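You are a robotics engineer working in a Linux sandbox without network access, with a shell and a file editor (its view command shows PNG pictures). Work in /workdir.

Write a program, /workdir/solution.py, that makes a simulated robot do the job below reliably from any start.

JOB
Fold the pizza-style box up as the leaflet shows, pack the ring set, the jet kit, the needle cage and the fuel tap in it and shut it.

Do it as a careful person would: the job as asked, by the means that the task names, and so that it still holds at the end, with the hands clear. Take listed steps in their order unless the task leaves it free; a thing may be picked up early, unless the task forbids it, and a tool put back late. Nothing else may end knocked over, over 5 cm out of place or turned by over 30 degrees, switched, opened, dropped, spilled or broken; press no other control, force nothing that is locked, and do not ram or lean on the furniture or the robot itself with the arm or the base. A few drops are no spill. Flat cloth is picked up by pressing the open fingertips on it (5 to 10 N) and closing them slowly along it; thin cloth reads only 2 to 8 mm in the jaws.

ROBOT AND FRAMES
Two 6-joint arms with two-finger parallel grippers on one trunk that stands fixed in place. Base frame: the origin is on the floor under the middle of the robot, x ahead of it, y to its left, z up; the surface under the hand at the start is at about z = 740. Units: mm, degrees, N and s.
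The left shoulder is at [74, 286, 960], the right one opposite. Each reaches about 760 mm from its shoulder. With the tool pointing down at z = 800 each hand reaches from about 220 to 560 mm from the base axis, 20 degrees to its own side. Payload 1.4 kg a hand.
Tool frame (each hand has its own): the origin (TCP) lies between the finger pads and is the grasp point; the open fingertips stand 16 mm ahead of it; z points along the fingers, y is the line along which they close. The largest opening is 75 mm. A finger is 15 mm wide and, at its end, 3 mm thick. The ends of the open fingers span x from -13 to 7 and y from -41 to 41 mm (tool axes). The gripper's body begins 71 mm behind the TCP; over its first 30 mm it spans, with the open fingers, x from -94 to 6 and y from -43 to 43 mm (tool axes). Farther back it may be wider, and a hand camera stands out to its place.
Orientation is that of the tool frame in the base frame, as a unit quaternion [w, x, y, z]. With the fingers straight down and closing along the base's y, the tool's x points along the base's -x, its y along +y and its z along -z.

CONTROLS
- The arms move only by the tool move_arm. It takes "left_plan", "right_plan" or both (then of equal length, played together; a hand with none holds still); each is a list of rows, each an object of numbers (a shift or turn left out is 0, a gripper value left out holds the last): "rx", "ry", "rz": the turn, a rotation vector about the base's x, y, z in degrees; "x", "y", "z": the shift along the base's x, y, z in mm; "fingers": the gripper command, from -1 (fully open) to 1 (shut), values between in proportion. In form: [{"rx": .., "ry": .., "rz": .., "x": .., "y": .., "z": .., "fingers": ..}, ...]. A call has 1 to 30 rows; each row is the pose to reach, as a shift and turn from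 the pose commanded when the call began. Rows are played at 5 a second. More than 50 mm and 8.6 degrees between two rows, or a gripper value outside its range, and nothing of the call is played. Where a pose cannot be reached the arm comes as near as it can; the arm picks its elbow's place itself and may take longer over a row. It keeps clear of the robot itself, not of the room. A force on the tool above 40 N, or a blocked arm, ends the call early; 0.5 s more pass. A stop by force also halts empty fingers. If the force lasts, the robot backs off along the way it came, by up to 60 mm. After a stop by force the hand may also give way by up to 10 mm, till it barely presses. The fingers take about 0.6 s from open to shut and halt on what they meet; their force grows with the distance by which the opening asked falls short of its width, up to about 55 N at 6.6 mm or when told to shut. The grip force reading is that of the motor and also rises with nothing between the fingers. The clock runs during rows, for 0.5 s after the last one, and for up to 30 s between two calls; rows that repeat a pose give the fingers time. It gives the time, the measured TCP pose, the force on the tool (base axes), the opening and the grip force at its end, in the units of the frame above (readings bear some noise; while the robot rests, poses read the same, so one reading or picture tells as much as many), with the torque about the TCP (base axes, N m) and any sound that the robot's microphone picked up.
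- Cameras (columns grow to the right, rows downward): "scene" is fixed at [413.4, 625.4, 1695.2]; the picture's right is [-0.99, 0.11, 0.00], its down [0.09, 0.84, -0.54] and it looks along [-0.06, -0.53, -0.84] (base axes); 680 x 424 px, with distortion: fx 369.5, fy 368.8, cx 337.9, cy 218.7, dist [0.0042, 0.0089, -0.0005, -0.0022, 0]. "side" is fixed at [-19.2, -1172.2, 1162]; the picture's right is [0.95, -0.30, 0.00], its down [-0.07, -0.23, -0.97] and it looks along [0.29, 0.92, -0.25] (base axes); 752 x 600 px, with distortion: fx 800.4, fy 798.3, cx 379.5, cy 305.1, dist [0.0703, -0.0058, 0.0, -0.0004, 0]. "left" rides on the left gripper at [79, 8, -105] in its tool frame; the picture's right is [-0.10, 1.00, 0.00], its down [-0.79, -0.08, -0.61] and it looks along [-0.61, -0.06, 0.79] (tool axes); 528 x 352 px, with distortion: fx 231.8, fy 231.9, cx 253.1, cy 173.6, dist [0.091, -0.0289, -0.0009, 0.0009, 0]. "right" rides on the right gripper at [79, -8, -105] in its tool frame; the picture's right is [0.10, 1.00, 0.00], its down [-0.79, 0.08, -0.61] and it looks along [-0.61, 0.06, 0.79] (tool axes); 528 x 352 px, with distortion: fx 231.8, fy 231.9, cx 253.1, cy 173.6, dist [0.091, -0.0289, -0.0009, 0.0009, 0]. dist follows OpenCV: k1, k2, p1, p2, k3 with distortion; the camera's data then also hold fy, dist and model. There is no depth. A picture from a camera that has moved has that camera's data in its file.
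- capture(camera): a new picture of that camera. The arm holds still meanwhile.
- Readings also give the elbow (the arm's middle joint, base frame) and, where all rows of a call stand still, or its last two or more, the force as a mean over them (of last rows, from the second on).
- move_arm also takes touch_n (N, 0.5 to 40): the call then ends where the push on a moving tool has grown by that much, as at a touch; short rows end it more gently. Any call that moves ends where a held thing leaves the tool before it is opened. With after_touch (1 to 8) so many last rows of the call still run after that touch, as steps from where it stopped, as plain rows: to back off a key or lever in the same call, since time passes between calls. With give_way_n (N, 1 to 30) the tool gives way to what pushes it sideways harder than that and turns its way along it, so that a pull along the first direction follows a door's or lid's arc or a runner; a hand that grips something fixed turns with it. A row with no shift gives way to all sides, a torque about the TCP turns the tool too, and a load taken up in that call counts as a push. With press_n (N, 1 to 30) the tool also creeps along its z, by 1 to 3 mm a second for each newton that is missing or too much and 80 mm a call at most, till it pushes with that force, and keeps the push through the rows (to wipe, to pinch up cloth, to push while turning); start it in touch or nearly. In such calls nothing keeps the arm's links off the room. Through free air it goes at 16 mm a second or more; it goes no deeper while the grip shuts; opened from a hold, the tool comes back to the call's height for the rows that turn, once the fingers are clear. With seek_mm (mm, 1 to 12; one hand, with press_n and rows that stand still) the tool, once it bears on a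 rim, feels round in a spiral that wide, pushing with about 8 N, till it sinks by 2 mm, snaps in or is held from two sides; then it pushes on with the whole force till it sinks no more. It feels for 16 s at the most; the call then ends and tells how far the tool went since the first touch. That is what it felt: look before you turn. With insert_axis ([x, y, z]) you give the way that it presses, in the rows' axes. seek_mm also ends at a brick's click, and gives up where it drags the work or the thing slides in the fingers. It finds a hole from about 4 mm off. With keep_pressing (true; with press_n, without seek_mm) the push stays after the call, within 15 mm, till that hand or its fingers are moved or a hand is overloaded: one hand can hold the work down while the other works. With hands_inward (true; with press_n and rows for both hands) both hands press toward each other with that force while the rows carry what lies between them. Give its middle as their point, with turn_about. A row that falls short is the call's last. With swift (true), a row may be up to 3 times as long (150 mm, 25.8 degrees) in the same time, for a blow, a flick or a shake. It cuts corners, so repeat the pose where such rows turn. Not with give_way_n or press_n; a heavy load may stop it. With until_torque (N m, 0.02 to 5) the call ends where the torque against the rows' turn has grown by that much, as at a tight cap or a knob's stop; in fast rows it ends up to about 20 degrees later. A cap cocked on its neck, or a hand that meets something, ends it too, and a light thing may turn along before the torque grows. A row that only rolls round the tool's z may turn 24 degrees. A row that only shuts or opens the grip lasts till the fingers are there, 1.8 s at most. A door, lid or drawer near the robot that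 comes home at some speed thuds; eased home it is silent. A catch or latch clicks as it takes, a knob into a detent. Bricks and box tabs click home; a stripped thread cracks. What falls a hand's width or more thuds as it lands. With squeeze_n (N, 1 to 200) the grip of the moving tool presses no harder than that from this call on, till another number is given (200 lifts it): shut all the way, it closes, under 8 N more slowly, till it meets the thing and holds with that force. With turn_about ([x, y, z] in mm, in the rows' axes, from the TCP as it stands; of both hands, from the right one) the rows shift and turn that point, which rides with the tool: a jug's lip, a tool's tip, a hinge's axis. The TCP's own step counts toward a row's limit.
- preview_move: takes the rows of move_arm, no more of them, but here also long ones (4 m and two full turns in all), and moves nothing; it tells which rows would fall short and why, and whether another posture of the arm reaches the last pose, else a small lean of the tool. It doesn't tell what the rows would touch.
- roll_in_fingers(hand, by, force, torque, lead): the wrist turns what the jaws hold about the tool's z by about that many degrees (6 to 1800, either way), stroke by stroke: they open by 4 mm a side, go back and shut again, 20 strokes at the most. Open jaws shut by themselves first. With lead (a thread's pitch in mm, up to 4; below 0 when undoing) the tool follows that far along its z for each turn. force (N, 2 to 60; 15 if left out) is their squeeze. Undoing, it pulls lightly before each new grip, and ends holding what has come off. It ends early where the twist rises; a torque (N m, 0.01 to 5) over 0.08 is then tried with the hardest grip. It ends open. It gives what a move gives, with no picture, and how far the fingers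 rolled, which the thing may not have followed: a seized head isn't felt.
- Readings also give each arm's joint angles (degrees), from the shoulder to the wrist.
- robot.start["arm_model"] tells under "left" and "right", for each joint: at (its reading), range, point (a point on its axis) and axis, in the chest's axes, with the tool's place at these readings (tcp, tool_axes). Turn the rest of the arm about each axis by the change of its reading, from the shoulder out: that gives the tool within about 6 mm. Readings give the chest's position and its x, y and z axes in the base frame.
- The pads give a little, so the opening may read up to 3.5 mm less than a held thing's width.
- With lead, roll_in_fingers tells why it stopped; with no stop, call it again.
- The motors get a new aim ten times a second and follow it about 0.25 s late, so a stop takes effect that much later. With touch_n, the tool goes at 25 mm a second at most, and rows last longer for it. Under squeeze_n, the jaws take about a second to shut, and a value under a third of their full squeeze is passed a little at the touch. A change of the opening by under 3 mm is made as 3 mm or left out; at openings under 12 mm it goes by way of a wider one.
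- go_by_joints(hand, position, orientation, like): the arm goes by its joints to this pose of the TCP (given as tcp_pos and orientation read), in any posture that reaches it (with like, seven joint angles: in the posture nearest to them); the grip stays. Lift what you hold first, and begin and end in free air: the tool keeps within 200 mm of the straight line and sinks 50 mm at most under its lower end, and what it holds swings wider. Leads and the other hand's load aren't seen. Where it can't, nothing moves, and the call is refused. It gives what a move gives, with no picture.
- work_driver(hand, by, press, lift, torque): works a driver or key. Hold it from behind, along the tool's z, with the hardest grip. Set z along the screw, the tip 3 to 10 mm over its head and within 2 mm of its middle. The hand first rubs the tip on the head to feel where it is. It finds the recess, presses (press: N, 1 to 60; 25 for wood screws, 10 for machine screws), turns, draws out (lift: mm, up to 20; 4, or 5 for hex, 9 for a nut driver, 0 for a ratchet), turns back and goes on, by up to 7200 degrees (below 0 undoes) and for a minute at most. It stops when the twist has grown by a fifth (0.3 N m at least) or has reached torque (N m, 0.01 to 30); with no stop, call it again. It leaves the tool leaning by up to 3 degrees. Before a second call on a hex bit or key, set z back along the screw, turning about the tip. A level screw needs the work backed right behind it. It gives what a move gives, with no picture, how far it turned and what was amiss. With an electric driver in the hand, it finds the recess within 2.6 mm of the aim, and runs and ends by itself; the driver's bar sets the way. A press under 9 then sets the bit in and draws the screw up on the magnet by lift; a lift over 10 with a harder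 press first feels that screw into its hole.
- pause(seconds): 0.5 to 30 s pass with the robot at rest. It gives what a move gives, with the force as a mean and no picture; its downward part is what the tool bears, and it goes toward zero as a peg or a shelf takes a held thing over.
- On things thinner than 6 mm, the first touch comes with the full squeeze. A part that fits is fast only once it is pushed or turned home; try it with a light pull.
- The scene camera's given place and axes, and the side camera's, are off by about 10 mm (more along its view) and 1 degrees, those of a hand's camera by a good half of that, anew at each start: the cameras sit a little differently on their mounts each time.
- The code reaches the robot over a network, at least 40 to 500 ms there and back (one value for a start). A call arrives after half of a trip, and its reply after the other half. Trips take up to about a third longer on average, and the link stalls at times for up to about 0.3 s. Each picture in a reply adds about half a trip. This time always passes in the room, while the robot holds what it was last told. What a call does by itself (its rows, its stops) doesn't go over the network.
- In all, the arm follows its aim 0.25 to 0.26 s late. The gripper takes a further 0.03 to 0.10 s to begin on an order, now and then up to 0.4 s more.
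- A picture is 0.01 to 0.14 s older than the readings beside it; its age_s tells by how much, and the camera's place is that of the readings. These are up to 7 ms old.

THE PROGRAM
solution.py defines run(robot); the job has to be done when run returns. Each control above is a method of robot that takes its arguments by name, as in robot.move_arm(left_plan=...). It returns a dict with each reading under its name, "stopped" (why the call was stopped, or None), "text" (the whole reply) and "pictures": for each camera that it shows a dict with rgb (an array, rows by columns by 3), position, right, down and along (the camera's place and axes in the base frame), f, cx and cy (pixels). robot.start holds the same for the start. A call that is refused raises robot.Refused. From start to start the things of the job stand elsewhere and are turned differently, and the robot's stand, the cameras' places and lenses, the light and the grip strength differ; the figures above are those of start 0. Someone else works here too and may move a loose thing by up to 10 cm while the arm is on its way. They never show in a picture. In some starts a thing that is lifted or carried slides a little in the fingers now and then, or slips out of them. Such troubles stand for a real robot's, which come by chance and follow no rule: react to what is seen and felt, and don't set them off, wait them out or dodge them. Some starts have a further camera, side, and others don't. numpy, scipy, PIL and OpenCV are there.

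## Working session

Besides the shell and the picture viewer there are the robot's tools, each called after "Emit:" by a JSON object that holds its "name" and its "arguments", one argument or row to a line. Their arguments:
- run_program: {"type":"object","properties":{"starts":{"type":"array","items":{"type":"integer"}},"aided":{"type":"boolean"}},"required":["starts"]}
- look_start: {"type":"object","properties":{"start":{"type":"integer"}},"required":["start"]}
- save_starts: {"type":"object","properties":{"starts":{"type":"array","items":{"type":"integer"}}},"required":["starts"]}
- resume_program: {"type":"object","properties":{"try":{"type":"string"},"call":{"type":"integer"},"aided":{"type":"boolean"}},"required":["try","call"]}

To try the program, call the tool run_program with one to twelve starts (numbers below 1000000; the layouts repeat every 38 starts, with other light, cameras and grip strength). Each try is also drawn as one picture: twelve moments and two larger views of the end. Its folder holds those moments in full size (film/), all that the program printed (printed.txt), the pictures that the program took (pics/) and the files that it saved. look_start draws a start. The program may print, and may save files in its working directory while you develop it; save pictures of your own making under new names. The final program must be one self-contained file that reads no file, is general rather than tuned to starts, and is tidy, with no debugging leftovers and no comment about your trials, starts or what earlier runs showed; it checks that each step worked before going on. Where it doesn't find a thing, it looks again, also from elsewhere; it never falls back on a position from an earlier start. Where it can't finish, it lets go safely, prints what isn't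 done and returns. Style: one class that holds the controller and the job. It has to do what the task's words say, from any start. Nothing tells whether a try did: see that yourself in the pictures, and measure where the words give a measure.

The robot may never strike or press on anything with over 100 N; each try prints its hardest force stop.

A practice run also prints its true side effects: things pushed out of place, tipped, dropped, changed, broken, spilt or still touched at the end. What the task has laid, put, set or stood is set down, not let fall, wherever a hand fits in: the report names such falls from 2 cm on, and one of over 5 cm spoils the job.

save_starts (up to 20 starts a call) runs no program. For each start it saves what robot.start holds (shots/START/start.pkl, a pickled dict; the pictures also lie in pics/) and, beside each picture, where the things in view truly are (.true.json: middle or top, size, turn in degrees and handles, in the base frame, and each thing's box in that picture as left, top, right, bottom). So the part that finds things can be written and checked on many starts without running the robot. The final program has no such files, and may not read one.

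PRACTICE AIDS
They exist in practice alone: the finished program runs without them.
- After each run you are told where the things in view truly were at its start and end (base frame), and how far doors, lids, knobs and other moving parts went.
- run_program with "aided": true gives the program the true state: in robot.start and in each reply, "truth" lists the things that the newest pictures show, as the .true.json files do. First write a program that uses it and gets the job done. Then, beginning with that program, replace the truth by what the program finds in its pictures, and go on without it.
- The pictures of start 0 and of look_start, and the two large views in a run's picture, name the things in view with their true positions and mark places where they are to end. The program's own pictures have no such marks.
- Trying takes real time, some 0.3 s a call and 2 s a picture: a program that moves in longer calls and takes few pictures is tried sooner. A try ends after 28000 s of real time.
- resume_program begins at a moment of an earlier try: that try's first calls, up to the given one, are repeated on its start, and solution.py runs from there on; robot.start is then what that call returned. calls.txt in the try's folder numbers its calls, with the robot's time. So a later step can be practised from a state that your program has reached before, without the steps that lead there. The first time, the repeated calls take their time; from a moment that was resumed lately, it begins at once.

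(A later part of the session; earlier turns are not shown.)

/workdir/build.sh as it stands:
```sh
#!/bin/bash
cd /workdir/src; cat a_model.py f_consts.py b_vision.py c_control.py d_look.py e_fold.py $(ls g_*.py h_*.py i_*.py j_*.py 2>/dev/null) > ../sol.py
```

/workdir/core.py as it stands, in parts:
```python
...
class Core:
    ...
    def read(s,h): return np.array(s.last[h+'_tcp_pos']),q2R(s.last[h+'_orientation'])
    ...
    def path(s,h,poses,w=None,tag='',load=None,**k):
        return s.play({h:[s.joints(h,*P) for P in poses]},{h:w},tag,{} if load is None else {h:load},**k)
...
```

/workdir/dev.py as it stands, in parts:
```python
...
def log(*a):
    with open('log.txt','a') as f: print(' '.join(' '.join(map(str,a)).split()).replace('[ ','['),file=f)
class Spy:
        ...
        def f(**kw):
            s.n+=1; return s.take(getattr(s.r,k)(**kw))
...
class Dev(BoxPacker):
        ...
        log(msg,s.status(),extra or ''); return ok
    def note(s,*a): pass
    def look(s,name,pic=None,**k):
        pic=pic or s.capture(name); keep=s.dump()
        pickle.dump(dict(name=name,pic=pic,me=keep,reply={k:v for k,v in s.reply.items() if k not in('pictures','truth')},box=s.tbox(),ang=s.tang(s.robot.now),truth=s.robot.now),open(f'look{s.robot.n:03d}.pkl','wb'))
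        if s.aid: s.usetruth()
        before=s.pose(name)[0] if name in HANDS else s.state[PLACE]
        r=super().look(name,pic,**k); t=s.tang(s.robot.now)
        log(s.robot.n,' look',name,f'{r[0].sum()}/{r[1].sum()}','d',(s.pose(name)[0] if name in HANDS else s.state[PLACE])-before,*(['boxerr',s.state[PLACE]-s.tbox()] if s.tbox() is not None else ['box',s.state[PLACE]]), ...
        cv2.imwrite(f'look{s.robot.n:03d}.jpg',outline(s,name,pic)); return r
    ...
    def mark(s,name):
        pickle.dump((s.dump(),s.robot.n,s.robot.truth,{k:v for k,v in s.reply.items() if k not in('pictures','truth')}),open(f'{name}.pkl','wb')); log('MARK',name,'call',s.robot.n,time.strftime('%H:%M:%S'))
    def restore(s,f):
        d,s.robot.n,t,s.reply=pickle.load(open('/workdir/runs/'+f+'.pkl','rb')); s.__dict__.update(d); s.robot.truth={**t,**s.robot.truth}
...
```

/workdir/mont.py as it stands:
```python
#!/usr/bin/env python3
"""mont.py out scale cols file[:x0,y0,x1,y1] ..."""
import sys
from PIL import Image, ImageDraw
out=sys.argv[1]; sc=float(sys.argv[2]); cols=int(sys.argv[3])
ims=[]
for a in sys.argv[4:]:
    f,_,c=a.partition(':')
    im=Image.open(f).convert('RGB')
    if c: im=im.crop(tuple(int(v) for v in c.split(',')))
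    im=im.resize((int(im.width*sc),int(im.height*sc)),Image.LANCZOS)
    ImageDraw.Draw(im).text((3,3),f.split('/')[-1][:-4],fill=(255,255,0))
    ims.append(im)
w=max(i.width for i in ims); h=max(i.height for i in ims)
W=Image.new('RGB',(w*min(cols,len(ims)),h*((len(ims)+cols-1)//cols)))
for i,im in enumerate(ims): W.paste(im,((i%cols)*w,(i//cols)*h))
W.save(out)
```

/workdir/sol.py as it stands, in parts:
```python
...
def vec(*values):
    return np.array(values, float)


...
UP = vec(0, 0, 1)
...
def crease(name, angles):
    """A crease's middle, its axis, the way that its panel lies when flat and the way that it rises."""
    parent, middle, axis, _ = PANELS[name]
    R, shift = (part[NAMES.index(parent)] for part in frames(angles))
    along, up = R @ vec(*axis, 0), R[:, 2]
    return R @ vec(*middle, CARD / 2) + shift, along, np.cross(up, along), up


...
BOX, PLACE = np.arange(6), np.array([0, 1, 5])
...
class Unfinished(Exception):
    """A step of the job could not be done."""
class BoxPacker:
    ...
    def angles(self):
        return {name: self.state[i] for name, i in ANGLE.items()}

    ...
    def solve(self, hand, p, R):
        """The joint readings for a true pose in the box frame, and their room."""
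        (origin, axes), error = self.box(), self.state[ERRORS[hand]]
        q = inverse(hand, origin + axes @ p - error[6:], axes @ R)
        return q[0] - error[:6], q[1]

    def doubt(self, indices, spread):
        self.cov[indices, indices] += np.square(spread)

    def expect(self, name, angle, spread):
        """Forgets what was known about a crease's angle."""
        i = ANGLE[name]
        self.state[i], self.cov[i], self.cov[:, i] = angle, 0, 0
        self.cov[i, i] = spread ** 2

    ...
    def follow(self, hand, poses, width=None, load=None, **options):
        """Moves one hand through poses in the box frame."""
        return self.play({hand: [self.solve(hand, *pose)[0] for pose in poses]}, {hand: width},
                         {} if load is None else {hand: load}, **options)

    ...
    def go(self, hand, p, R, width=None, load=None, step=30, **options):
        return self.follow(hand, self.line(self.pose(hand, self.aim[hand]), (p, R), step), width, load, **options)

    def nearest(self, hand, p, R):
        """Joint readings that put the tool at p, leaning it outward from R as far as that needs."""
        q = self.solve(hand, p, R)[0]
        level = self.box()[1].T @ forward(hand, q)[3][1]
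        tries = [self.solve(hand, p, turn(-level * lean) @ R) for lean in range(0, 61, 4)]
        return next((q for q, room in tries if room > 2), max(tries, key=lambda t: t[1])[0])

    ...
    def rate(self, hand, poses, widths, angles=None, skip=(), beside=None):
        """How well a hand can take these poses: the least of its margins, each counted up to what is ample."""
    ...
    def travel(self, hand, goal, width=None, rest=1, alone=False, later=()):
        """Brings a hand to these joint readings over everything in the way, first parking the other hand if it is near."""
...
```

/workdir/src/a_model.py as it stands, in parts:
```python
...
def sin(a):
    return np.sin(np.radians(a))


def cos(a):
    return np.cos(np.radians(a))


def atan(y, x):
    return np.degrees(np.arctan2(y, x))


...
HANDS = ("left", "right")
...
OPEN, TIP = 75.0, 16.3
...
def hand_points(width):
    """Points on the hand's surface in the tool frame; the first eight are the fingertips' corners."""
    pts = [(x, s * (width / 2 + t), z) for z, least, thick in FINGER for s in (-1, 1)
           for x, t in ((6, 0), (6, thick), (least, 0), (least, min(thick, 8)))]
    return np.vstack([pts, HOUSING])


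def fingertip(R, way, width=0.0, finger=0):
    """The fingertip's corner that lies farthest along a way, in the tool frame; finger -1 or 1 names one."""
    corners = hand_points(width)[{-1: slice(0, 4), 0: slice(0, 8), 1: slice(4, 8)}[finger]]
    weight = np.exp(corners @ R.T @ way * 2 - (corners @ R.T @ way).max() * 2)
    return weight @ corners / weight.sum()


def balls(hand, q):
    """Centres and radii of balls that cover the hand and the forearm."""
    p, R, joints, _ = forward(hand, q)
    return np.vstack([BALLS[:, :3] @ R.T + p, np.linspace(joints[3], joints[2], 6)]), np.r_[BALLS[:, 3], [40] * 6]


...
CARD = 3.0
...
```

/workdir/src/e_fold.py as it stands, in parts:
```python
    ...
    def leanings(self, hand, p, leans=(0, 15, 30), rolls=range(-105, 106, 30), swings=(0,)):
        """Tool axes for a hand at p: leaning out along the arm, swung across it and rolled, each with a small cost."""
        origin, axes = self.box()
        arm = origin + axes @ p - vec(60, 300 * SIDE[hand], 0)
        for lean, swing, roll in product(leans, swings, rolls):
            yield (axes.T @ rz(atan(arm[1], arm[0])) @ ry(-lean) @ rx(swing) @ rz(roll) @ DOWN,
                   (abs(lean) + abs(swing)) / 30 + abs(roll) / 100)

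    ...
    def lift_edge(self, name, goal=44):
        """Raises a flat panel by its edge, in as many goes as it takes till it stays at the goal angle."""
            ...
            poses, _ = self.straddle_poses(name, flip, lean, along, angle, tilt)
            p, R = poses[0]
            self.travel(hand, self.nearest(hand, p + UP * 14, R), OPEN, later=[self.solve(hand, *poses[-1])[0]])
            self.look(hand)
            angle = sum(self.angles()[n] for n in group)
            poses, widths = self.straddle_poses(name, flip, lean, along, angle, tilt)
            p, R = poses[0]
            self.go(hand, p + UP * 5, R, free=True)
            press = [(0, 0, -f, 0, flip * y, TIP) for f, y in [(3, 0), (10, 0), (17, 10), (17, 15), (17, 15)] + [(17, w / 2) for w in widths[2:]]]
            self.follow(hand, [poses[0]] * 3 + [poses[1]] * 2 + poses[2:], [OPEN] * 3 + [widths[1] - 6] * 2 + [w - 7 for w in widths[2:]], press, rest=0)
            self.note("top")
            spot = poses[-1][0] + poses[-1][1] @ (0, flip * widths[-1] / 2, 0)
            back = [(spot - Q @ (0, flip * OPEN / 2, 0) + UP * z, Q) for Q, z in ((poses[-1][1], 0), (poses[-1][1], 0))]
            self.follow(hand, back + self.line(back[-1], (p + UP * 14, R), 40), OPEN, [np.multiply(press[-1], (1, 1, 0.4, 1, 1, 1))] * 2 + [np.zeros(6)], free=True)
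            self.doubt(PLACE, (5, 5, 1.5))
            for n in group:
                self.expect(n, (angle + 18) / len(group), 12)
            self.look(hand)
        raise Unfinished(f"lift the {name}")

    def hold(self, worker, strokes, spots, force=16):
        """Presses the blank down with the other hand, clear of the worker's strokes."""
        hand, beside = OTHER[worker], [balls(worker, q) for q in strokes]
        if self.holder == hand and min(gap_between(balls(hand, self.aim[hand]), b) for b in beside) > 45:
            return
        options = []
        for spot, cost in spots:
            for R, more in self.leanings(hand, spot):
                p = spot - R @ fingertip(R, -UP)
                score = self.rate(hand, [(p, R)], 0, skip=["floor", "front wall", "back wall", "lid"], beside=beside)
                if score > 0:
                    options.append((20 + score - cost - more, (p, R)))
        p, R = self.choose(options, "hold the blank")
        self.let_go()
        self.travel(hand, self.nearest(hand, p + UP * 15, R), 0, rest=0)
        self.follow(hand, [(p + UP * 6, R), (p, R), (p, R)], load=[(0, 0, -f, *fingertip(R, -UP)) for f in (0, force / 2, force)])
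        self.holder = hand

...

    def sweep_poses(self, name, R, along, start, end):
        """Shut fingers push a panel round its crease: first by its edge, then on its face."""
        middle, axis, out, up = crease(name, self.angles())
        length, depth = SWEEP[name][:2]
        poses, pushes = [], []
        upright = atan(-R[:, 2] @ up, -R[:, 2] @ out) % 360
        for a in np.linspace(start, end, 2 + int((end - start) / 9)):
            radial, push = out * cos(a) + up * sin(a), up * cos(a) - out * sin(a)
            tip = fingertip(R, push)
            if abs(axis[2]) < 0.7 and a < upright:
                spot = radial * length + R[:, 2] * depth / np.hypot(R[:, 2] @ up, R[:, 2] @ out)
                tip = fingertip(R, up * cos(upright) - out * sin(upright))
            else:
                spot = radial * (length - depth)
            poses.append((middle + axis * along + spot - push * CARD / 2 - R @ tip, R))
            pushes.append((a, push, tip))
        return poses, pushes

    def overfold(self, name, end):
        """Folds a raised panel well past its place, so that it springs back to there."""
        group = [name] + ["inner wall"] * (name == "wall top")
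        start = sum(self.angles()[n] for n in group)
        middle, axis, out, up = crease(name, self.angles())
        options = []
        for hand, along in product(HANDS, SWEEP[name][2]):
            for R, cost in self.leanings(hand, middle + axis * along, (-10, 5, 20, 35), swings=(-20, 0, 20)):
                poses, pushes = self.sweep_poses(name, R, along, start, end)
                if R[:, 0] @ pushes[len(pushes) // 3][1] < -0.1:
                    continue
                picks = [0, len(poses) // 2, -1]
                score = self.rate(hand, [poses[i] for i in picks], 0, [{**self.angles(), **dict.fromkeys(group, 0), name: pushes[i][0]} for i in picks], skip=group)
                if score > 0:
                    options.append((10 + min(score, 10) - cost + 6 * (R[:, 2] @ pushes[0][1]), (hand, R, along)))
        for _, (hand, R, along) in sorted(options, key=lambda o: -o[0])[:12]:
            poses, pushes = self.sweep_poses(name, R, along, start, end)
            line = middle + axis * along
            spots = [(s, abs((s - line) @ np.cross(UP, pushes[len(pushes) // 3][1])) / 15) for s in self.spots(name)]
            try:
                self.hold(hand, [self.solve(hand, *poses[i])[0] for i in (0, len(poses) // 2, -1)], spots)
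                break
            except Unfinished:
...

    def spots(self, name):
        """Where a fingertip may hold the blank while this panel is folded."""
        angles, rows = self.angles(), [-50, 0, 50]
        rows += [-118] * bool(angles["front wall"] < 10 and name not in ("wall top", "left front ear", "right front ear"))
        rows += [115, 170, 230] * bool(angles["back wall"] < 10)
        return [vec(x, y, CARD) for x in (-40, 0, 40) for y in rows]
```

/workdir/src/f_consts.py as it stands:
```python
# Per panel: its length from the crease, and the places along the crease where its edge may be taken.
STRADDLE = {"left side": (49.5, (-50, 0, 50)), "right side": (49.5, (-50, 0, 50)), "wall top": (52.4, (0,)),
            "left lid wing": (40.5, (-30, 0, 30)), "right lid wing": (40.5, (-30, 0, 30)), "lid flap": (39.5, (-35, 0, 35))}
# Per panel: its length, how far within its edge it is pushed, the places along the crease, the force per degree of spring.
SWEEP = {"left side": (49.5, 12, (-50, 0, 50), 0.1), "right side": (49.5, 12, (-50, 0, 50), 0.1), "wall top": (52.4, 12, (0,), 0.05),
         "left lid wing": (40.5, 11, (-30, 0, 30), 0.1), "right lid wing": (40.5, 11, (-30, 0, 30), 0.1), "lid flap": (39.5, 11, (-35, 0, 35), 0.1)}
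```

```bash
cd /workdir && ls runs/ runs/017_start7 | head -70 | tr '\n' ' '; for r in 012 013 014; do echo == $r; cut -c1-190 runs/${r}_*/log.txt | head -24; done
```

```text
runs/: 003_start0 004_start0 005_start0 006_start3 007_start7 008_start28 009_start7 010_start7 011_start7 012_start7 013_start7 014_start7 015_start7 016_start7 017_start7  runs/017_start7: cal.pkl calls.txt film film.png log.txt look002.jpg look002.pkl look005.jpg look005.pkl look008.jpg look008.pkl look012.jpg look012.pkl look014.jpg look014.pkl look018.jpg look018.pkl look020.jpg look020.pkl look024.jpg look024.pkl look026.jpg look026.pkl look030.jpg look030.pkl look032.jpg look032.pkl look036.jpg look036.pkl look038.jpg look038.pkl look042.jpg look042.pkl pics printed.txt solution.py == 012
resumed 06:37:39
8 press l:[-103.2 4.5 18.8] e[0.1 1.2 1.2] a[0.2 0.1 0.3] F[0.5 0.2 20. ] w74.8/0.1 | 380.0 66.0 741.0 10.0 0  
9 squeeze l:[-104.8 4.4 18.3] e[-3.6 1. 0.6] a[0.5 0.7 0.3] F[-3. 2.7 19.4] w64.6/5.4 | 378.0 66.0 741.0 10.0 0  
10 th16 l:[-101.2 4.7 23.6] e[-2.4 1.3 -0.8] a[1.2 -1.1 -0.2] F[-6.3 2.7 17.6] w62.9/8.1 | 378.0 66.0 741.0 10.0 0 LS=13  
11 th32 l:[-95.8 5.2 29. ] e[-2. 1.8 -1. ] a[1. -0.5 -0.4] F[-6.1 3.6 16.9] w57.8/0.0 | 378.0 66.0 741.0 10.0 0 LS=3  
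12 th48 l:[-88. 5.4 32.5] e[-0.7 2. -1.2] a[0.8 -0.3 -0.5] F[-5.5 3.2 16.7] w54.1/0.0 | 377.0 65.0 741.0 10.0 0 LS=3  
13 th60 l:[-81.6 5.6 33.5] e[0.1 2.2 -1.5] a[0.7 -0.4 -0.4] F[-4.5 2.6 15.8] w50.3/0.0 | 377.0 65.0 741.0 10.0 0 LS=3  
MARK up call 14 t 19.8 06:37:56
15 open l:[-87.4 5.6 42.3] e[-5.8 2.2 7.3] a[0.4 2. -0.1] F[-1.2 0.2 11.2] w74.1/0.0 | 377.0 65.0 741.0 10.0 0 LS=3  
16 away l:[-78.2 1.3 66.5] e[3.5 -2.1 1.5] a[-0.3 -0.9 0. ] F[0.1 0.2 -3.6] w75.1/0.0 | 386.0 64.0 742.0 9.0 0 LS=3  
17 wait | 386.0 64.0 742.0 9.0 0 LS=3  
MARK end call 17 t 27.5 06:38:03
== 013
resumed 06:38:52
8 press l:[-103.2 4.5 18.8] e[0.1 1.2 1.2] a[0.2 0.1 0.3] F[0.5 0.2 20. ] w74.8/0.1 | 380.0 66.0 741.0 10.0 0  
10 squeeze l:[-103.8 4.6 18.4] e[-2.5 1.2 0.7] a[0.4 0.8 0.3] F[-2.5 3.2 19.9] w69.0/1.6 | 378.0 65.0 741.0 9.0 0  
12 squeeze l:[-104.3 4.9 18.6] e[-3.1 1.5 0.9] a[0.2 0.4 0.1] F[0.1 -0.5 18.6] w62.9/5.4 | 379.0 65.0 741.0 10.0 0  
14 th8 l:[-104.2 4.3 20.8] e[-3.7 0.9 -0.3] a[1.3 -0.3 -0.2] F[-6.8 2.9 17.7] w60.2/9.8 | 379.0 65.0 741.0 9.0 0 LS=6  
16 th16 l:[-102.1 4.7 23.4] e[-3.3 1.3 -1. ] a[1.4 -0.3 -0.3] F[-7. 3. 17.8] w58.8/8.2 | 379.0 65.0 741.0 9.0 0 LS=13  
18 th24 l:[-99.9 5. 26.5] e[-3.3 1.6 -0.9] a[1.2 -0.2 -0.6] F[-6.3 1.9 16.8] w56.8/6.8 | 379.0 65.0 741.0 9.0 0 LS=19  
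20 th32 l:[-96.5 5.2 28.9] e[-2.6 1.8 -1. ] a[0.9 -0.3 -0.1] F[-4.6 1.6 16.3] w55.1/0.0 | 379.0 65.0 741.0 9.0 0 LS=3  
22 th40 l:[-92.1 5.3 30. ] e[-1.3 1.9 -2.1] a[0.9 -0.5 -0.3] F[-5.2 2.1 15.2] w51.3/0.0 | 378.0 65.0 741.0 9.0 0 LS=3  
== 014
resumed 06:41:29
8 press l:[-108. 9. 13.5] e[-4.8 5.6 -4.1] a[0.9 1.2 0.8] F[3.9 -1.2 30.4] w74.5/0.1 | 380.0 66.0 741.0 10.0 0  
9 squeeze l:[-104.8 5.8 18. ] e[-3.5 2.4 0.3] a[0.2 0.8 0.9] F[-0.9 1.8 22.6] w67.3/3.8 | 377.0 65.0 741.0 9.0 0 RBE=1  
10 th10 l:[-105. 8.7 16.8] e[-4.4 5.4 -5.2] a[2.6 -0.6 0.6] F[-4. 0.2 27.7] w66.0/9.9 | 377.0 66.0 741.0 9.0 0 LS=7 RBE=1  
11 th25 l:[-99.1 7.7 23.6] e[-2.8 4.3 -4.1] a[2.1 -0.4 0.3] F[-4.6 0.9 28.6] w63.2/9.2 | 377.0 66.0 741.0 9.0 0 LS=23 RBE=1  
12 th40 l:[-92.5 6.6 30. ] e[-2.1 3.2 -2.1] a[1.6 0.1 -0. ] F[-2.6 -0.2 28.9] w58.5/3.3 | 377.0 66.0 741.0 9.0 0 LS=37 RBE=1  
13 th55 l:[-84. 6.8 31.6] e[-0.6 3.4 -3.2] a[0.9 -0.1 0. ] F[-1.4 0.1 27. ] w52.4/0.0 | 377.0 65.0 741.0 9.0 0 LS=12 RBE=1  
MARK up call 13 t 19.2 06:41:49
14 open l:[-92.2 5.5 43.4] e[-8.8 2.1 8.6] a[0.5 2.8 0.3] F[-1.5 1.3 3.4] w74.5/0.1 | 377.0 66.0 741.0 9.0 0 LS=12 RBE=1  
15 wait | 377.0 65.0 741.0 9.0 0 LS=12 RBE=1  
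```

```bash
cd /workdir && python3 mont.py v/m.png 0.7 2 runs/017_start7/look008.jpg runs/017_start7/look012.jpg runs/017_start7/look038.jpg runs/017_start7/look042.jpg
```

```text
(no output)
```

View /workdir/v/m.png

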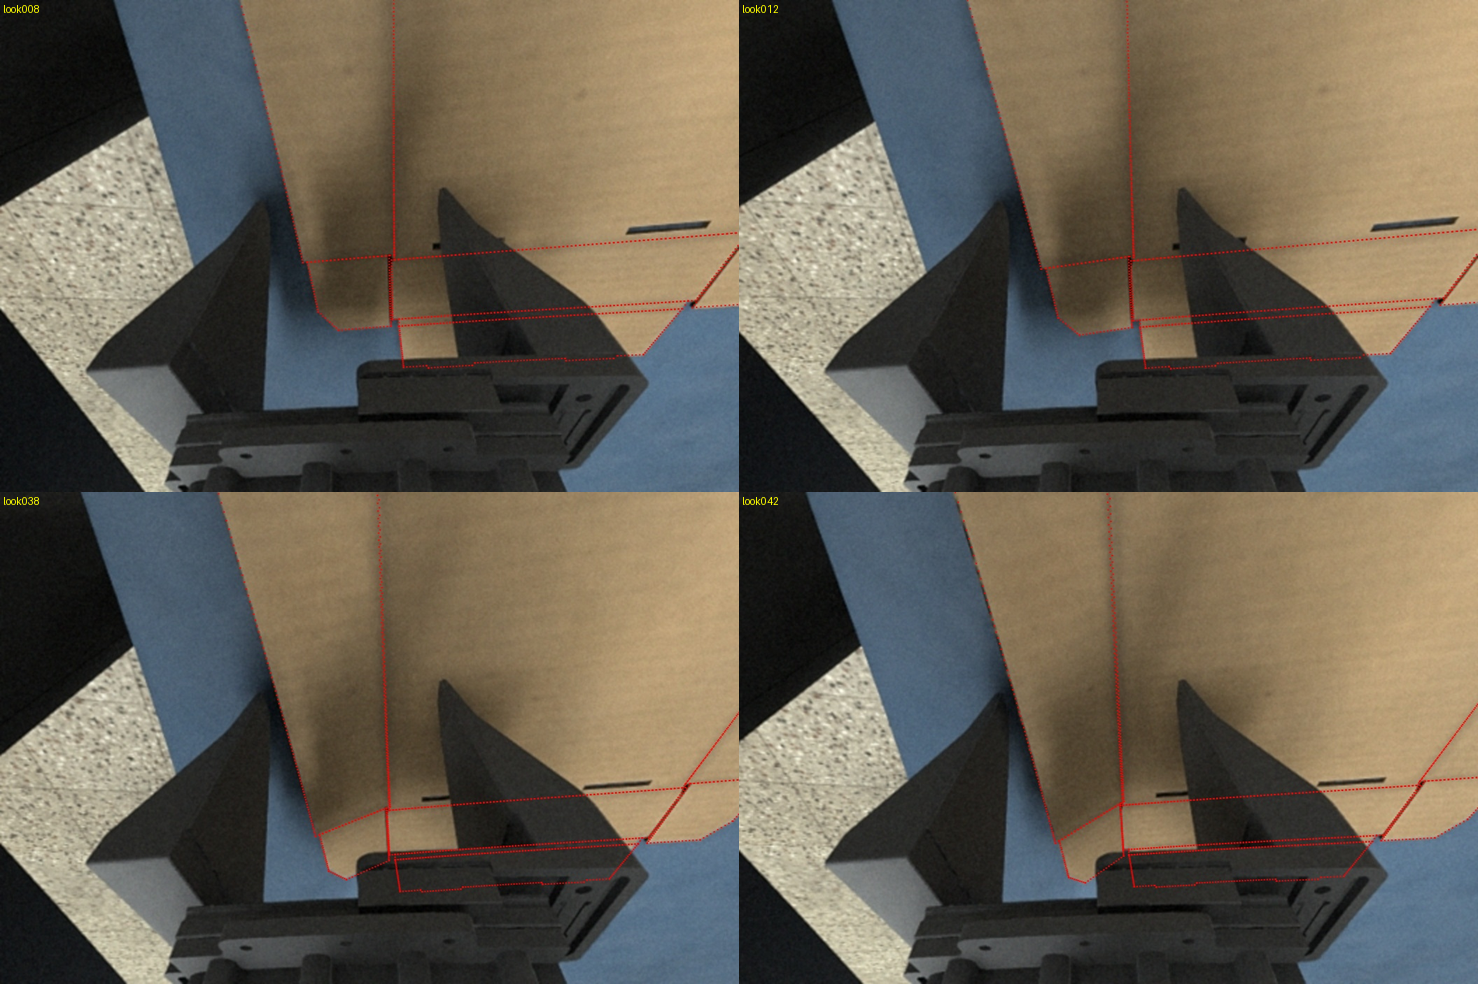

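```bash
cd /workdir && cat >> dev.py <<'E'
    def relook(s,f):
        d=pickle.load(open('/workdir/runs/'+f+'.pkl','rb')); s.__dict__.update(d['me']); s.reply=d['reply']; s.robot.n=int(f[-3:]); s.robot.truth={**d['truth'],**s.robot.truth}; s.robot.now=d['truth']; s.look(d['name'],d['pic'])
E
cat > solution.py <<'E'
import sys; sys.path.insert(0,'/workdir')
from dev import *
def run(robot):
    s=Dev(robot); s.relook('017_start7/look042')
    n='left side'; R=None
    hand='right'; along=-30
    middle,axis,out,up=crease(n,s.angles())
    opts=[]
    for R,cost in s.leanings(hand,middle,(5,20,35),swings=(-20,0,20)):
        poses,pushes=s.sweep_poses(n,R,along,32,165)
        if R[:,0]@pushes[5][1]<-.1: continue
        sc=s.rate(hand,[poses[0],poses[7],poses[-1]],0,[{n:pushes[i][0]} for i in (0,7,-1)],skip=[n])
        opts.append((min(sc,10)-cost+6*R[:,2]@pushes[0][1],R))
    R=max(opts,key=lambda o:o[0])[1]; log(R.round(2).tolist())
    poses,pushes=s.sweep_poses(n,R,along,32,165)
    s.hold(hand,[s.solve(hand,*poses[i])[0] for i in (0,7,-1)],[(vec(x,y,3),abs(y-along)/10) for x in (0,30,60) for y in (-50,-20,10,40)],22)
    s.travel(hand,s.nearest(hand,poses[0][0]-vec(12,0,0),R),0); s.look(hand); s.mark('ready')
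    poses,pushes=s.sweep_poses(n,R,along,32,165)
    for (p,R),(a,push,tip) in zip(poses,pushes):
        log('a',round(a)); s.follow(hand,[(p,R)],load=(*push*.15*min(a-32,.4*a+9),*tip),rest=2)
    s.look(hand)
    for (p,R),(a,push,tip) in list(zip(poses,pushes))[-2:3:-2]:
        log('a',round(a)); s.follow(hand,[(p,R)],load=(*push*.15*max(0,a-90),*tip),rest=2)
    s.go(hand,p+UP*50,R,load=np.zeros(6)); s.look(hand); s.mark('end')
E
```

```text
(no output)
```

Emit:
{"name": "resume_program", "arguments": {
  "try": "017_start7",
  "call": 42,
  "aided": true
}}

```text
start 7: the program ran to its end; ended at 124 s after 29 calls; force stops 0; side effects: po box is still touched; picture: runs/018_start7/film.png
truly, at the start (base frame, mm): pizza-style box middle [380.0, 66.0, 741.0], turned 10.0 degrees; ring set middle [274.0, -379.0, 749.0], turned 7.0 degrees; pizza-style box inside top [379.0, 67.0, 743.0], turned 10.0 degrees; jet kit middle [302.0, -273.0, 750.0], turned 102.0 degrees; needle cage middle [389.0, -245.0, 750.0], turned -100.0 degrees; fuel tap middle [463.0, -367.0, 750.0], turned -101.0 degrees; pizza-style box left side middle [270.0, 47.0, 741.0], turned to 0.0 degrees (shut 90.0, open 0.0); pizza-style box left front ear middle [289.0, -69.0, 741.0], turned to -0.0 degrees (shut 90.0, open 0.0); pizza-style box front wall middle [399.0, -49.0, 741.0], turned to -0.0 degrees (shut 90.0, open 0.0); pizza-style box wall top middle [403.0, -77.0, 741.0], turned to -0.0 degrees (shut 90.0, open 0.0); pizza-style box inner wall middle [408.0, -104.0, 741.0], turned to 0.0 degrees (shut 90.0, open 0.0); pizza-style box left back ear middle [251.0, 161.0, 741.0], turned to 0.0 degrees (shut 90.0, open 0.0); pizza-style box back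 wall middle [360.0, 180.0, 741.0], turned to -0.0 degrees (shut 90.0, open 0.0); pizza-style box right side middle [489.0, 84.0, 741.0], turned to 0.0 degrees (shut 90.0, open 0.0); pizza-style box right front ear middle [508.0, -32.0, 741.0], turned to -0.0 degrees (shut 90.0, open 0.0); pizza-style box right back ear middle [470.0, 198.0, 741.0], turned to 0.0 degrees (shut 90.0, open 0.0)
truly, at the end (base frame, mm): pizza-style box middle [396.0, 73.0, 741.0], turned 12.0 degrees; ring set middle [274.0, -379.0, 749.0], turned 7.0 degrees; pizza-style box inside top [396.0, 74.0, 743.0], turned 12.0 degrees; jet kit middle [302.0, -273.0, 750.0], turned 102.0 degrees; needle cage middle [389.0, -245.0, 750.0], turned -100.0 degrees; fuel tap middle [463.0, -367.0, 750.0], turned -101.0 degrees; pizza-style box right side middle [505.0, 96.0, 742.0], turned to 0.1 degrees (shut 90.0, open 0.0); pizza-style box left side middle [313.0, 55.0, 766.0], turned to 93.1 degrees (shut 90.0, open 0.0); pizza-style box left front ear middle [317.0, -57.0, 767.0], turned to -40.7 degrees (shut 90.0, open 0.0); pizza-style box back wall middle [372.0, 186.0, 741.0], turned to 0.1 degrees (shut 90.0, open 0.0); pizza-style box right back ear middle [480.0, 209.0, 742.0], turned to 0.5 degrees (shut 90.0, open 0.0); pizza-style box front wall middle [420.0, -41.0, 742.0], turned to 0.2 degrees (shut 90.0, open 0.0); pizza-style box right front ear middle [529.0, -19.0, 742.0], turned to 0.4 degrees (shut 90.0, open 0.0); pizza-style box left back ear middle [273.0, 158.0, 767.0], turned to -40.7 degrees (shut 90.0, open 0.0); pizza-style box wall top middle [426.0, -68.0, 742.0], turned to -0.1 degrees (shut 90.0, open 0.0); pizza-style box inner wall middle [432.0, -95.0,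 742.0], turned to -0.1 degrees (shut 90.0, open 0.0)
truly, parts that move: pizza-style box left side turns from 90 (shut) to 0 (open) degrees: 0 at the start, 0 to 160.8 on the way, 93.1 at the end; pizza-style box left front ear turns from 90 (shut) to 0 (open) degrees: -0 at the start, -77.6 to 0.2 on the way, -40.7 at the end; pizza-style box front wall turns from 90 (shut) to 0 (open) degrees: -0 at the start, -0 to 0.5 on the way, 0.2 at the end; pizza-style box wall top turns from 90 (shut) to 0 (open) degrees: -0 at the start, -0.1 to -0 on the way, -0.1 at the end; pizza-style box inner wall turns from 90 (shut) to 0 (open) degrees: 0 at the start, -0.1 to 0 on the way, -0.1 at the end; pizza-style box left back ear turns from 90 (shut) to 0 (open) degrees: 0 at the start, -77.5 to 0 on the way, -40.7 at the end; pizza-style box back wall turns from 90 (shut) to 0 (open) degrees: -0 at the start, -0 to 0.2 on the way, 0.1 at the end; pizza-style box right side turns from 90 (shut) to 0 (open) degrees: 0 at the start, 0 to 0.1 on the way, 0.1 at the end
```

```bash
cd /workdir && cat > lg.sh <<'E'
#!/bin/bash
R=$(ls -d /workdir/runs/*|tail -${K:-1}|head -1); echo $R $(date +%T); grep -vE "${V:-^zzz}" $R/log.txt | tail -${1:-60} | cut -c1-${W:-190}
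E
chmod +x lg.sh; ./lg.sh 70
```

```text
/workdir/runs/018_start7 07:09:44
start 07:08:07
42 look left 73/91 d [3.1 0.9 0.1] boxerr [-0. -0.1 0. ] | 396 73 12
[[-0.01, -0.97, 0.25], [-0.97, 0.07, 0.23], [-0.24, -0.24, -0.94]]
choose hold the blank 5 18.2 [60.3 10.6 19.3]
43 83s travel l:[56 15 33] e[-3.8 4.3 -0.9] a[1 2 0] F[0 -2 1] w0 | 396 73 12
44 85s hold l:[53 18 9] e[-7.7 7.1 -10.7] a[2 2 0] F[2 -1 27] w0 | 396 73 12
45 90s travel r:[-150 -37 48] e[0 0 0] a[0 0 0] F[0 -1 3] w0 | 396 73 12 ["right hand out of reach, approached as far as the arm can: row 16 (row 16: the arm would meet the robot's body; sho
46 look right 105/177 d [3. -2. -0.3] boxerr [-0.1 -0. -0.2] | 396 73 12
MARK ready call 46 07:08:25
a 32
47 91s run r:[-133 -34 22] e[-0.3 -0.8 -6.5] a[-1 -1 1] F[-5 -4 2] w0 | 396 73 12
a 41
48 93s run r:[-127 -32 32] e[1.9 1.1 -3.1] a[0 -1 0] F[-2 -1 -5] w0 | 396 73 12 LS=38
a 50
49 94s run r:[-119 -33 39] e[4.2 0.5 -1.2] a[0 -2 1] F[-3 2 -6] w0 | 396 73 12 LS=50
a 59
50 96s run r:[-108 -33 47] e[9.1 0.2 1.4] a[1 -3 0] F[-3 1 -7] w0 | 396 73 12 LS=64
a 67
51 97s run r:[-97 -34 50] e[13.7 -0.6 1.2] a[1 -3 0] F[-9 -6 0] w0 | 396 73 12 LS=79
a 76
52 98s run r:[-92 -34 51] e[11.8 1.7 -0.4] a[0 -3 0] F[-10 -3 0] w0 | 396 73 12 LS=84
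a 85
53 100s run r:[-86 -35 52] e[12 -0.5 -1.5] a[0 -3 0] F[-12 -6 -1] w0 | 396 73 12 LS=94
a 94
54 101s run r:[-82 -35 51] e[10 -2.1 -3 ] a[0 -2 0] F[-12 -7 1] w0 | 396 73 12 LS=101
a 103
55 103s run r:[-71 -31 53] e[15.6 -0.5 -1.1] a[0 -3 0] F[-9 -4 3] w0 | 396 73 12 LS=119
a 112
56 104s run r:[-66 -31 50] e[14.5 -1.5 -2.5] a[0 -3 0] F[-9 -5 3] w0 | 396 73 12 LS=126
a 121
57 106s run r:[-62 -31 46] e[13.4 -2.5 -4.3] a[0 -3 0] F[-10 -5 5] w0 | 396 73 12 LS=135
a 130
58 107s run r:[-61 -31 44] e[10 -2.8 -3.8] a[-1 -3 0] F[-12 -5 7] w0 | 396 73 12 LS=139 LFE=-7 LBE=-7
a 138
59 108s run r:[-58 -31 41] e[7.6 -3.4 -2.9] a[-1 -2 0] F[-13 -4 11] w0 | 396 73 12 LS=143 LFE=-17 LBE=-17
a 147
60 110s run r:[-57 -31 38] e[4.7 -3.5 -1.4] a[-1 -1 0] F[-11 -3 14] w0 | 396 73 12 LS=147 LFE=-28 LBE=-28
a 156
61 111s run r:[-56 -31 34] e[2.3 -2.9 -0.6] a[-2 -1 0] F[-10 -2 17] w0 | 396 73 12 LS=153 LFE=-48 LBE=-48
a 165
62 113s run r:[-55 -30 28] e[0.1 -2.3 -1.4] a[-2 -1 0] F[-6 0 22] w0 | 396 73 12 LS=161 LFE=-77 LBE=-77
63 look right 141/195 d [-1.2 2.2 2.8] boxerr [0.1 0.1 -0.2] | 396 73 12
a 156
64 115s run r:[-55 -28 34] e[3 -0.5 -0.9] a[-1 -1 1] F[-1 6 10] w0 | 396 73 12
a 138
65 116s run r:[-56 -28 38] e[10.4 -0.4 -6 ] a[-1 -2 1] F[1 4 1] w0 | 396 73 12 LS=157 LFE=-68 LBE=-68
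a 121
66 118s run r:[-61 -27 48] e[14.6 1.4 -2.6] a[0 -3 1] F[5 4 -1] w0 | 396 73 12 LS=142 LFE=-41 LBE=-41
a 103
67 119s run r:[-73 -28 55] e[13.6 3 1.7] a[1 -3 0] F[5 2 -2] w0 | 396 73 12 LS=122
a 85
68 120s run r:[-99 -37 46] e[-0.7 -2.2 -7.1] a[-1 0 0] F[5 3 -3] w0 | 396 73 12 LS=93
a 67
69 122s run r:[-109 -34 43] e[1.9 -0.4 -6.2] a[0 -1 0] F[4 4 -3] w0 | 396 73 12
70 123s run r:[-104 -30 97] e[7 3.4 -1.9] a[1 -2 0] F[0 0 -3] w0 | 396 73 12
71 look right 117/145 d [-3.5 -3.7 -4.3] boxerr [0. 0. 0.1] | 396 73 12
MARK end call 71 07:09:17
```

```bash
cd /workdir
python3 - <<'E'
import json,glob,pickle,numpy as np
for n in range(38):
    T={}
    for f in glob.glob(f'shots/{n}/pics/*.true.json'):
        for t in json.load(open(f))['things']: T[t['name']]=t
    b=T.get('pizza-style box'); oth=[k for k in T if not k.startswith('pizza') and k not in('ring set','jet kit','needle cage','fuel tap')]
    st=pickle.load(open(f'shots/{n}/start.pkl','rb'))
    print(n,'S' if 'side' in st['pictures'] else '-',b and (int(b['centre'][0]),int(b['centre'][1]),int(b['yaw'])),[(k[:4],int(T[k]['centre'][0]),int(T[k]['centre'][1]),int(T[k].get('yaw',0))) for k in oth],' '.join(f"{int(T[k]['centre'][0])},{int(T[k]['centre'][1])}" for k in('ring set','jet kit','needle cage','fuel tap') if k in T))
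E
```

```text
0 S (382, 156, 14) [] 478,-282 285,-356 336,-114 522,-169
1 S (498, 191, 9) [] 649,-201 582,-59 517,-203 492,-397
2 S (451, 95, -21) [] 455,-300 373,-216 653,-106 577,-380
3 S (387, 59, 18) [] 549,-201 442,-275 357,-241 695,-167
4 S (392, 143, 14) [] 315,-281 278,-382 257,-86 525,-219
5 S (305, 200, -12) [] 261,-111 442,-54 375,-289 399,-158
6 S (468, 191, 4) [] 291,-304 260,30 309,-208 322,-103
7 S (380, 66, 10) [] 274,-379 302,-273 389,-245 463,-367
8 S (395, 116, -2) [] 276,-140 330,-260 209,-1 428,-189
9 S (423, 249, -7) [] 669,-13 315,2 575,-56 427,-9
10 S (413, 180, 17) [] 240,0 347,-179 428,-259 352,-63
11 S (389, 179, -1) [] 436,-311 338,-272 643,-282 559,-74
12 S (408, 90, -20) [] 275,-259 475,-277 561,-107 369,-255
13 S (330, 135, 14) [] 429,-180 225,-418 349,-238 335,-348
14 S (413, 124, -19) [] 322,-136 599,-5 470,-144 597,-176
15 S (545, 153, 25) [] 615,-118 454,-241 433,-134 559,-221
16 S (309, 118, 40) [] 272,-141 284,-355 275,-236 474,-296
17 S (491, 259, 25) [] 432,-230 654,-24 405,-73 551,-5
18 S (388, 170, -5) [] 293,-86 458,-331 497,-252 385,-175
19 S (433, 132, 27) [] 395,-134 422,-251 558,-88 326,-245
20 S (479, 153, 15) [] 410,-213 610,-311 376,-103 618,-175
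21 S (453, 88, 12) [] 415,-310 517,-365 547,-222 711,-259
22 S (352, 84, -9) [] 278,-266 369,-171 487,-108 364,-267
23 S (394, 290, 26) [] 323,13 348,-144 485,-44 398,-252
24 S (320, 168, -1) [] 318,-157 442,-137 480,-52 471,-254
25 S (414, 176, 0) [] 355,-169 374,-304 468,-80 489,-255
26 S (336, 251, -16) [] 412,-114 360,-309 279,-165 542,-192
27 S (443, 231, 21) [] 357,-229 413,-109 390,-30 527,-161
28 S (395, 23, 34) [] 308,-173 265,-308 445,-413 383,-278
29 S (494, -43, 3) [] 413,-322 313,-286 304,-51 502,-378
30 S (430, 302, -38) [] 414,-66 441,-193 506,-18 252,-172
31 S (459, 40, -1) [] 318,-157 325,-270 510,-236 606,-178
32 S (439, 99, -1) [] 398,-167 302,-185 348,-308 545,-175
33 S (430, 81, 29) [] 313,-223 303,-118 373,-310 405,-142
34 S (460, 61, 33) [] 275,-185 561,-240 406,-170 413,-259
35 S (356, 168, 4) [] 359,-121 325,-262 466,-78 249,-165
36 S (416, 170, -25) [] 491,-210 544,-69 309,-179 599,-275
37 S (446, 150, 25) [] 378,-273 490,-278 504,-154 626,-174
```

```bash
cd /workdir && grep -n "^45\|^ *45" runs/018_start7/calls.txt | cut -c1-600; head -c 600 runs/018_start7/calls.txt; python3 - <<'E'
import pickle
d=pickle.load(open('/workdir/runs/018_start7/look046.pkl','rb')); print(d['reply']['text'])
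E
python3 mont.py v/m.png 1 2 runs/018_start7/look063.jpg runs/018_start7/look071.jpg; ls runs/018_start7/film
```

```text
45:45 89.5 s move_arm
1 2.4 s move_arm
2 2.7 s capture
3 5.7 s move_arm
4 9.1 s move_arm
5 9.4 s capture
6 13.8 s move_arm
7 17.4 s move_arm
8 17.7 s capture
9 19.2 s move_arm
10 23.1 s move_arm
11 25.7 s move_arm
12 26.0 s capture
13 27.7 s move_arm
14 28.0 s capture
15 29.6 s move_arm
16 33.0 s move_arm
17 35.6 s move_arm
18 35.9 s capture
19 37.7 s move_arm
20 38.0 s capture
21 39.5 s move_arm
22 43.1 s move_arm
23 45.8 s move_arm
24 46.1 s capture
25 48.0 s move_arm
26 48.3 s capture
27 49.9 s move_arm
28 53.3 s move_arm
29 55.9 s move_arm
30 56.2 s capture
31 58.0 s move_arm
32 58.3 s capture
33 59.7 s move_art: 89.5
left_tcp_pos: [440.0, 98.4, 750.9]
left_orientation: [-0.035, -0.622, 0.782, 0.013]
left_force: [-0.5, 0.7, 28.3]
left_torque: [0.11, -0.21, -0.02]
left_width: 0.0
left_finger_force: 39.8
left_joint angles: [21.1, 50.7, 0.0, 86.4, 46.4, 87.3, 98.0]
left_elbow: [269.1, 219.0, 1127.0]
right_tcp_pos: [252.1, 11.1, 789.8]
right_orientation: [-0.178, 0.752, -0.633, -0.042]
right_force: [0.0, -0.6, 2.7]
right_torque: [-0.01, 0.18, -0.04]
right_width: 0.0
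right_finger_force: 39.4
right_joint angles: [62.4, 24.2, 0.0, 123.2, 11.5, 89.7, -37.4]
right_elbow: [120.0, -186.1, 1200.9]
right hand out of reach, approached as far as the arm can: row 16 (row 16: the arm would meet the robot's body; short by 20.0 mm and 0.0 degrees)
right joints allow a turn about the tool's z of: [60.0, -10.0]
chest position: [-0.4, -0.1, 960.0]
chest axes: [[1.0, 0.0, 0.0004], [0.0, 1.0, 0.0001], [-0.0004, -0.0001, 1.0]]
00_0s.png
01_14s.png
02_19s.png
03_33s.png
04_46s.png
05_60s.png
06_66s.png
07_83s.png
08_96s.png
09_107s.png
10_113s.png
11_124s.png
```

View /workdir/runs/018_start7/film.png

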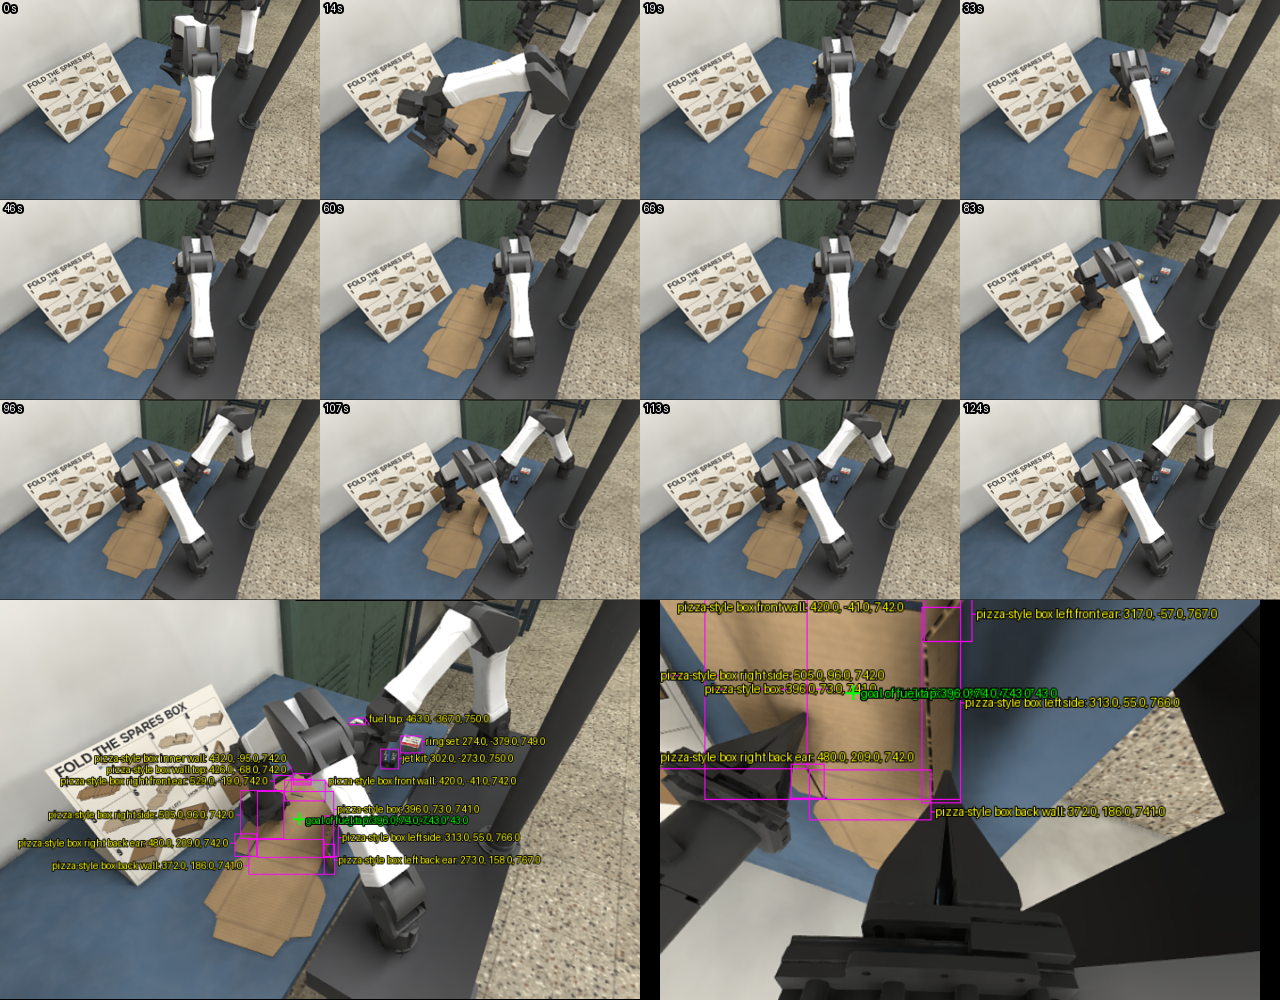

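```bash
cd /workdir && cp src/e_fold.py src/old_e_fold.txt && python3 - <<'E'
s=open('src/e_fold.py').read()
a=s.index('    def sweep_poses'); b=s.index('    def spots')
new='''    def sweep_poses(self, name, R, along, start, end):
        """Shut fingers push a panel round its crease, first by its edge, then on its face: angles, poses, loads."""
        middle, axis, out, up = crease(name, self.angles())
        length, depth, _, spring = SWEEP[name]
        standing, upright = abs(axis[2]) > 0.7, atan(-R[:, 2] @ up, -R[:, 2] @ out) % 360
        stroke = []
        for a in np.linspace(start, end, 2 + int((end - start) / 10)):
            radial, push = out * cos(a) + up * sin(a), up * cos(a) - out * sin(a)
            load = push * spring * min(a - start, 0.4 * a + 9)
            if standing or a > upright:
                spot, tip = radial * (length - depth), fingertip(R, push, deep=standing)
            else:
                overlap = min(depth, max(length * sin(start) - 3, (a - 50) / 2.5, 0))
                spot = radial * length + R[:, 2] * overlap / np.hypot(R[:, 2] @ up, R[:, 2] @ out)
                tip = fingertip(R, up * cos(upright) - out * sin(upright) - up * 0.1)
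                load = load - radial * np.interp(a, (35, 65), (EDGE_PUSH, 0)) * (start < 15)
            stroke.append((a, (middle + axis * along + spot - push * CARD / 2 - R @ tip, R), np.r_[load, tip]))
        return list(zip(*stroke))

    def fold(self, name, end):
        """Folds a panel well past its place, so that it springs back to there."""
        start = self.angles()[name]
        middle, axis, out, up = crease(name, self.angles())
        facing = up * cos(90) - out if abs(axis[2]) > 0.7 else -out
        options = []
        for hand, along in product(HANDS, SWEEP[name][2]):
            for R, cost in self.leanings(hand, middle + axis * along, (-10, 5, 20, 35), swings=(-20, 0, 20)):
                if R[:, 0] @ facing < -0.1 or R[:, 2] @ facing < -0.1 and start < 15 and abs(axis[2]) < 0.7:
                    continue
                angles, poses, _ = self.sweep_poses(name, R, along, start, end)
                picks = [0, len(poses) // 2, -1]
                first = poses[0][0] - facing * 14, R
                score = self.rate(hand, [first] + [poses[i] for i in picks], 0, [{**self.angles(), name: angles[i]} for i in [0] + picks], skip=[name])
                if score > 0:
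                    options.append((10 + min(score, 10) - cost + 6 * min(R[:, 2] @ facing, 0.25) - abs(along) / 100, (hand, R, along)))
        for _, (hand, R, along) in sorted(options, key=lambda o: -o[0])[:12]:
            _, poses, _ = self.sweep_poses(name, R, along, start, end)
            line = middle + axis * along
            spots = [(s, abs((s - line) @ np.cross(UP, facing)) / 15) for s in self.spots(name)]
            try:
                self.hold(hand, [self.solve(hand, *poses[i])[0] for i in (0, len(poses) // 2, -1)], spots)
                break
            except Unfinished:
                continue
        else:
            raise Unfinished(f"reach the {name} with both hands")
        self.note("fold", name, hand, along, R.round(2).tolist())
        back = up * cos(start) - out * sin(start) if abs(axis[2]) > 0.7 else -out
        self.travel(hand, self.nearest(hand, poses[0][0] - back * 10 + UP * 12, R), 0)
        self.look(hand)
        start = self.angles()[name]
        angles, poses, loads = map(list, self.sweep_poses(name, R, along, start, end))
        p, tip = poses[0][0], loads[0][3:]
        lead = [(p - back * 10 + UP * 4, 0, 0), (p - back * 9, 0, 0)]
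        if start < 15 and abs(axis[2]) < 0.7:
            lead += [(p - back * 8, 4, 0), (p - back * 4, 4, 4), (p, 4, EDGE_PUSH + 3), (p, 2, EDGE_PUSH + 2)]
        poses, loads = [(q, R) for q, _, _ in lead] + poses, [np.r_[back * f - UP * down, tip] for _, down, f in lead] + loads
        for i in range(0, len(poses), self.chunk):
            self.follow(hand, poses[i:i + self.chunk], load=loads[i:i + self.chunk], rest=0)
        k = len(poses) - sum(a > 0.6 * end - 20 for a in angles)
        self.follow(hand, poses[:k:-2] + [(poses[k][0] + UP * z, R) for z in (0, 25, 50)], load=np.zeros(6), free=True)
        self.doubt(PLACE, (3, 3, 1))
        self.expect(name, 0.6 * end - 9, 8)
        self.look(hand)

'''
s=s[:a]+new+s[b:]
a=s.index("            press = [(0, 0, -f"); b=s.index('            self.note("top")')
s=s[:a]+'''            press = [(0, 0, -f, 0, flip * y, TIP) for f, y in [(4, 0), (11, 0), (18, 8)] + [(18, 12)] * 3 + [(18, w / 2) for w in widths[2:]]]
            self.follow(hand, [poses[0]] * 3 + [poses[1]] * 3, [OPEN] * 3 + [0], press[:6], rest=0, squeeze_n=self.sq)
            self.follow(hand, poses[2:], load=press[6:], rest=0)
'''+s[b:]
s=s.replace("[np.zeros(6)], free=True)\n            self.doubt(PLACE, (5","[np.zeros(6)], free=True, squeeze_n=200)\n            self.doubt(PLACE, (5")
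s=s.replace('def hold(self, worker, strokes, spots, force=16)','def hold(self, worker, strokes, spots, force=18)')
open('src/e_fold.py','w').write(s)
s=open('src/a_model.py').read()
a=s.index('def fingertip'); b=s.index('def balls')
s=s[:a]+'''def fingertip(R, way, width=0.0, finger=0, deep=False):
    """The corner of the fingertips (of finger -1 or 1; if deep, of their last 20 mm) that lies farthest along a way."""
    corners = hand_points(width)[{-1: slice(0, 4), 0: slice(0, 24 if deep else 8), 1: slice(4, 8)}[finger]]
    reach = corners @ R.T @ way
    weight = np.exp(2 * (reach - reach.max()))
    return weight @ corners / weight.sum()


'''+s[b:]
open('src/a_model.py','w').write(s)
s=open('src/f_consts.py').read()
s=s[:s.index('SWEEP =')]+'''SWEEP = {"left side": (49.5, 12, (-60, -30, 0, 30, 60), 0.08), "right side": (49.5, 12, (-60, -30, 0, 30, 60), 0.08),
         "left front ear": (58, 20, (-4,), 0.02), "right front ear": (58, 20, (-4,), 0.02),
         "left lid wing": (40.5, 11, (-30, 0, 30), 0.08), "right lid wing": (40.5, 11, (-30, 0, 30), 0.08), "lid flap": (39.5, 11, (-35, 0, 35), 0.08)}
EDGE_PUSH = 7.0
'''
open('src/f_consts.py','w').write(s)
s=open('dev.py').read()
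s=s.replace("    def note(s,*a): pass\n","    chunk=30; sq=7.5\n    def note(s,*a): a[0]!='top' and log('  ',*a)\n")
open('dev.py','w').write(s)
E
./build.sh; cat > solution.py <<'E'
import sys; sys.path.insert(0,'/workdir')
from dev import *
def run(robot):
    s=Dev(robot); s.restore('018_start7/end'); s.chunk=3
    s.fold('right side',148); s.mark('RS')
    for n in ('left lid wing','wall top'):
        try: s.lift_edge(n,30)
        except Unfinished as e: log(e)
E
```

```text
(no output)
```

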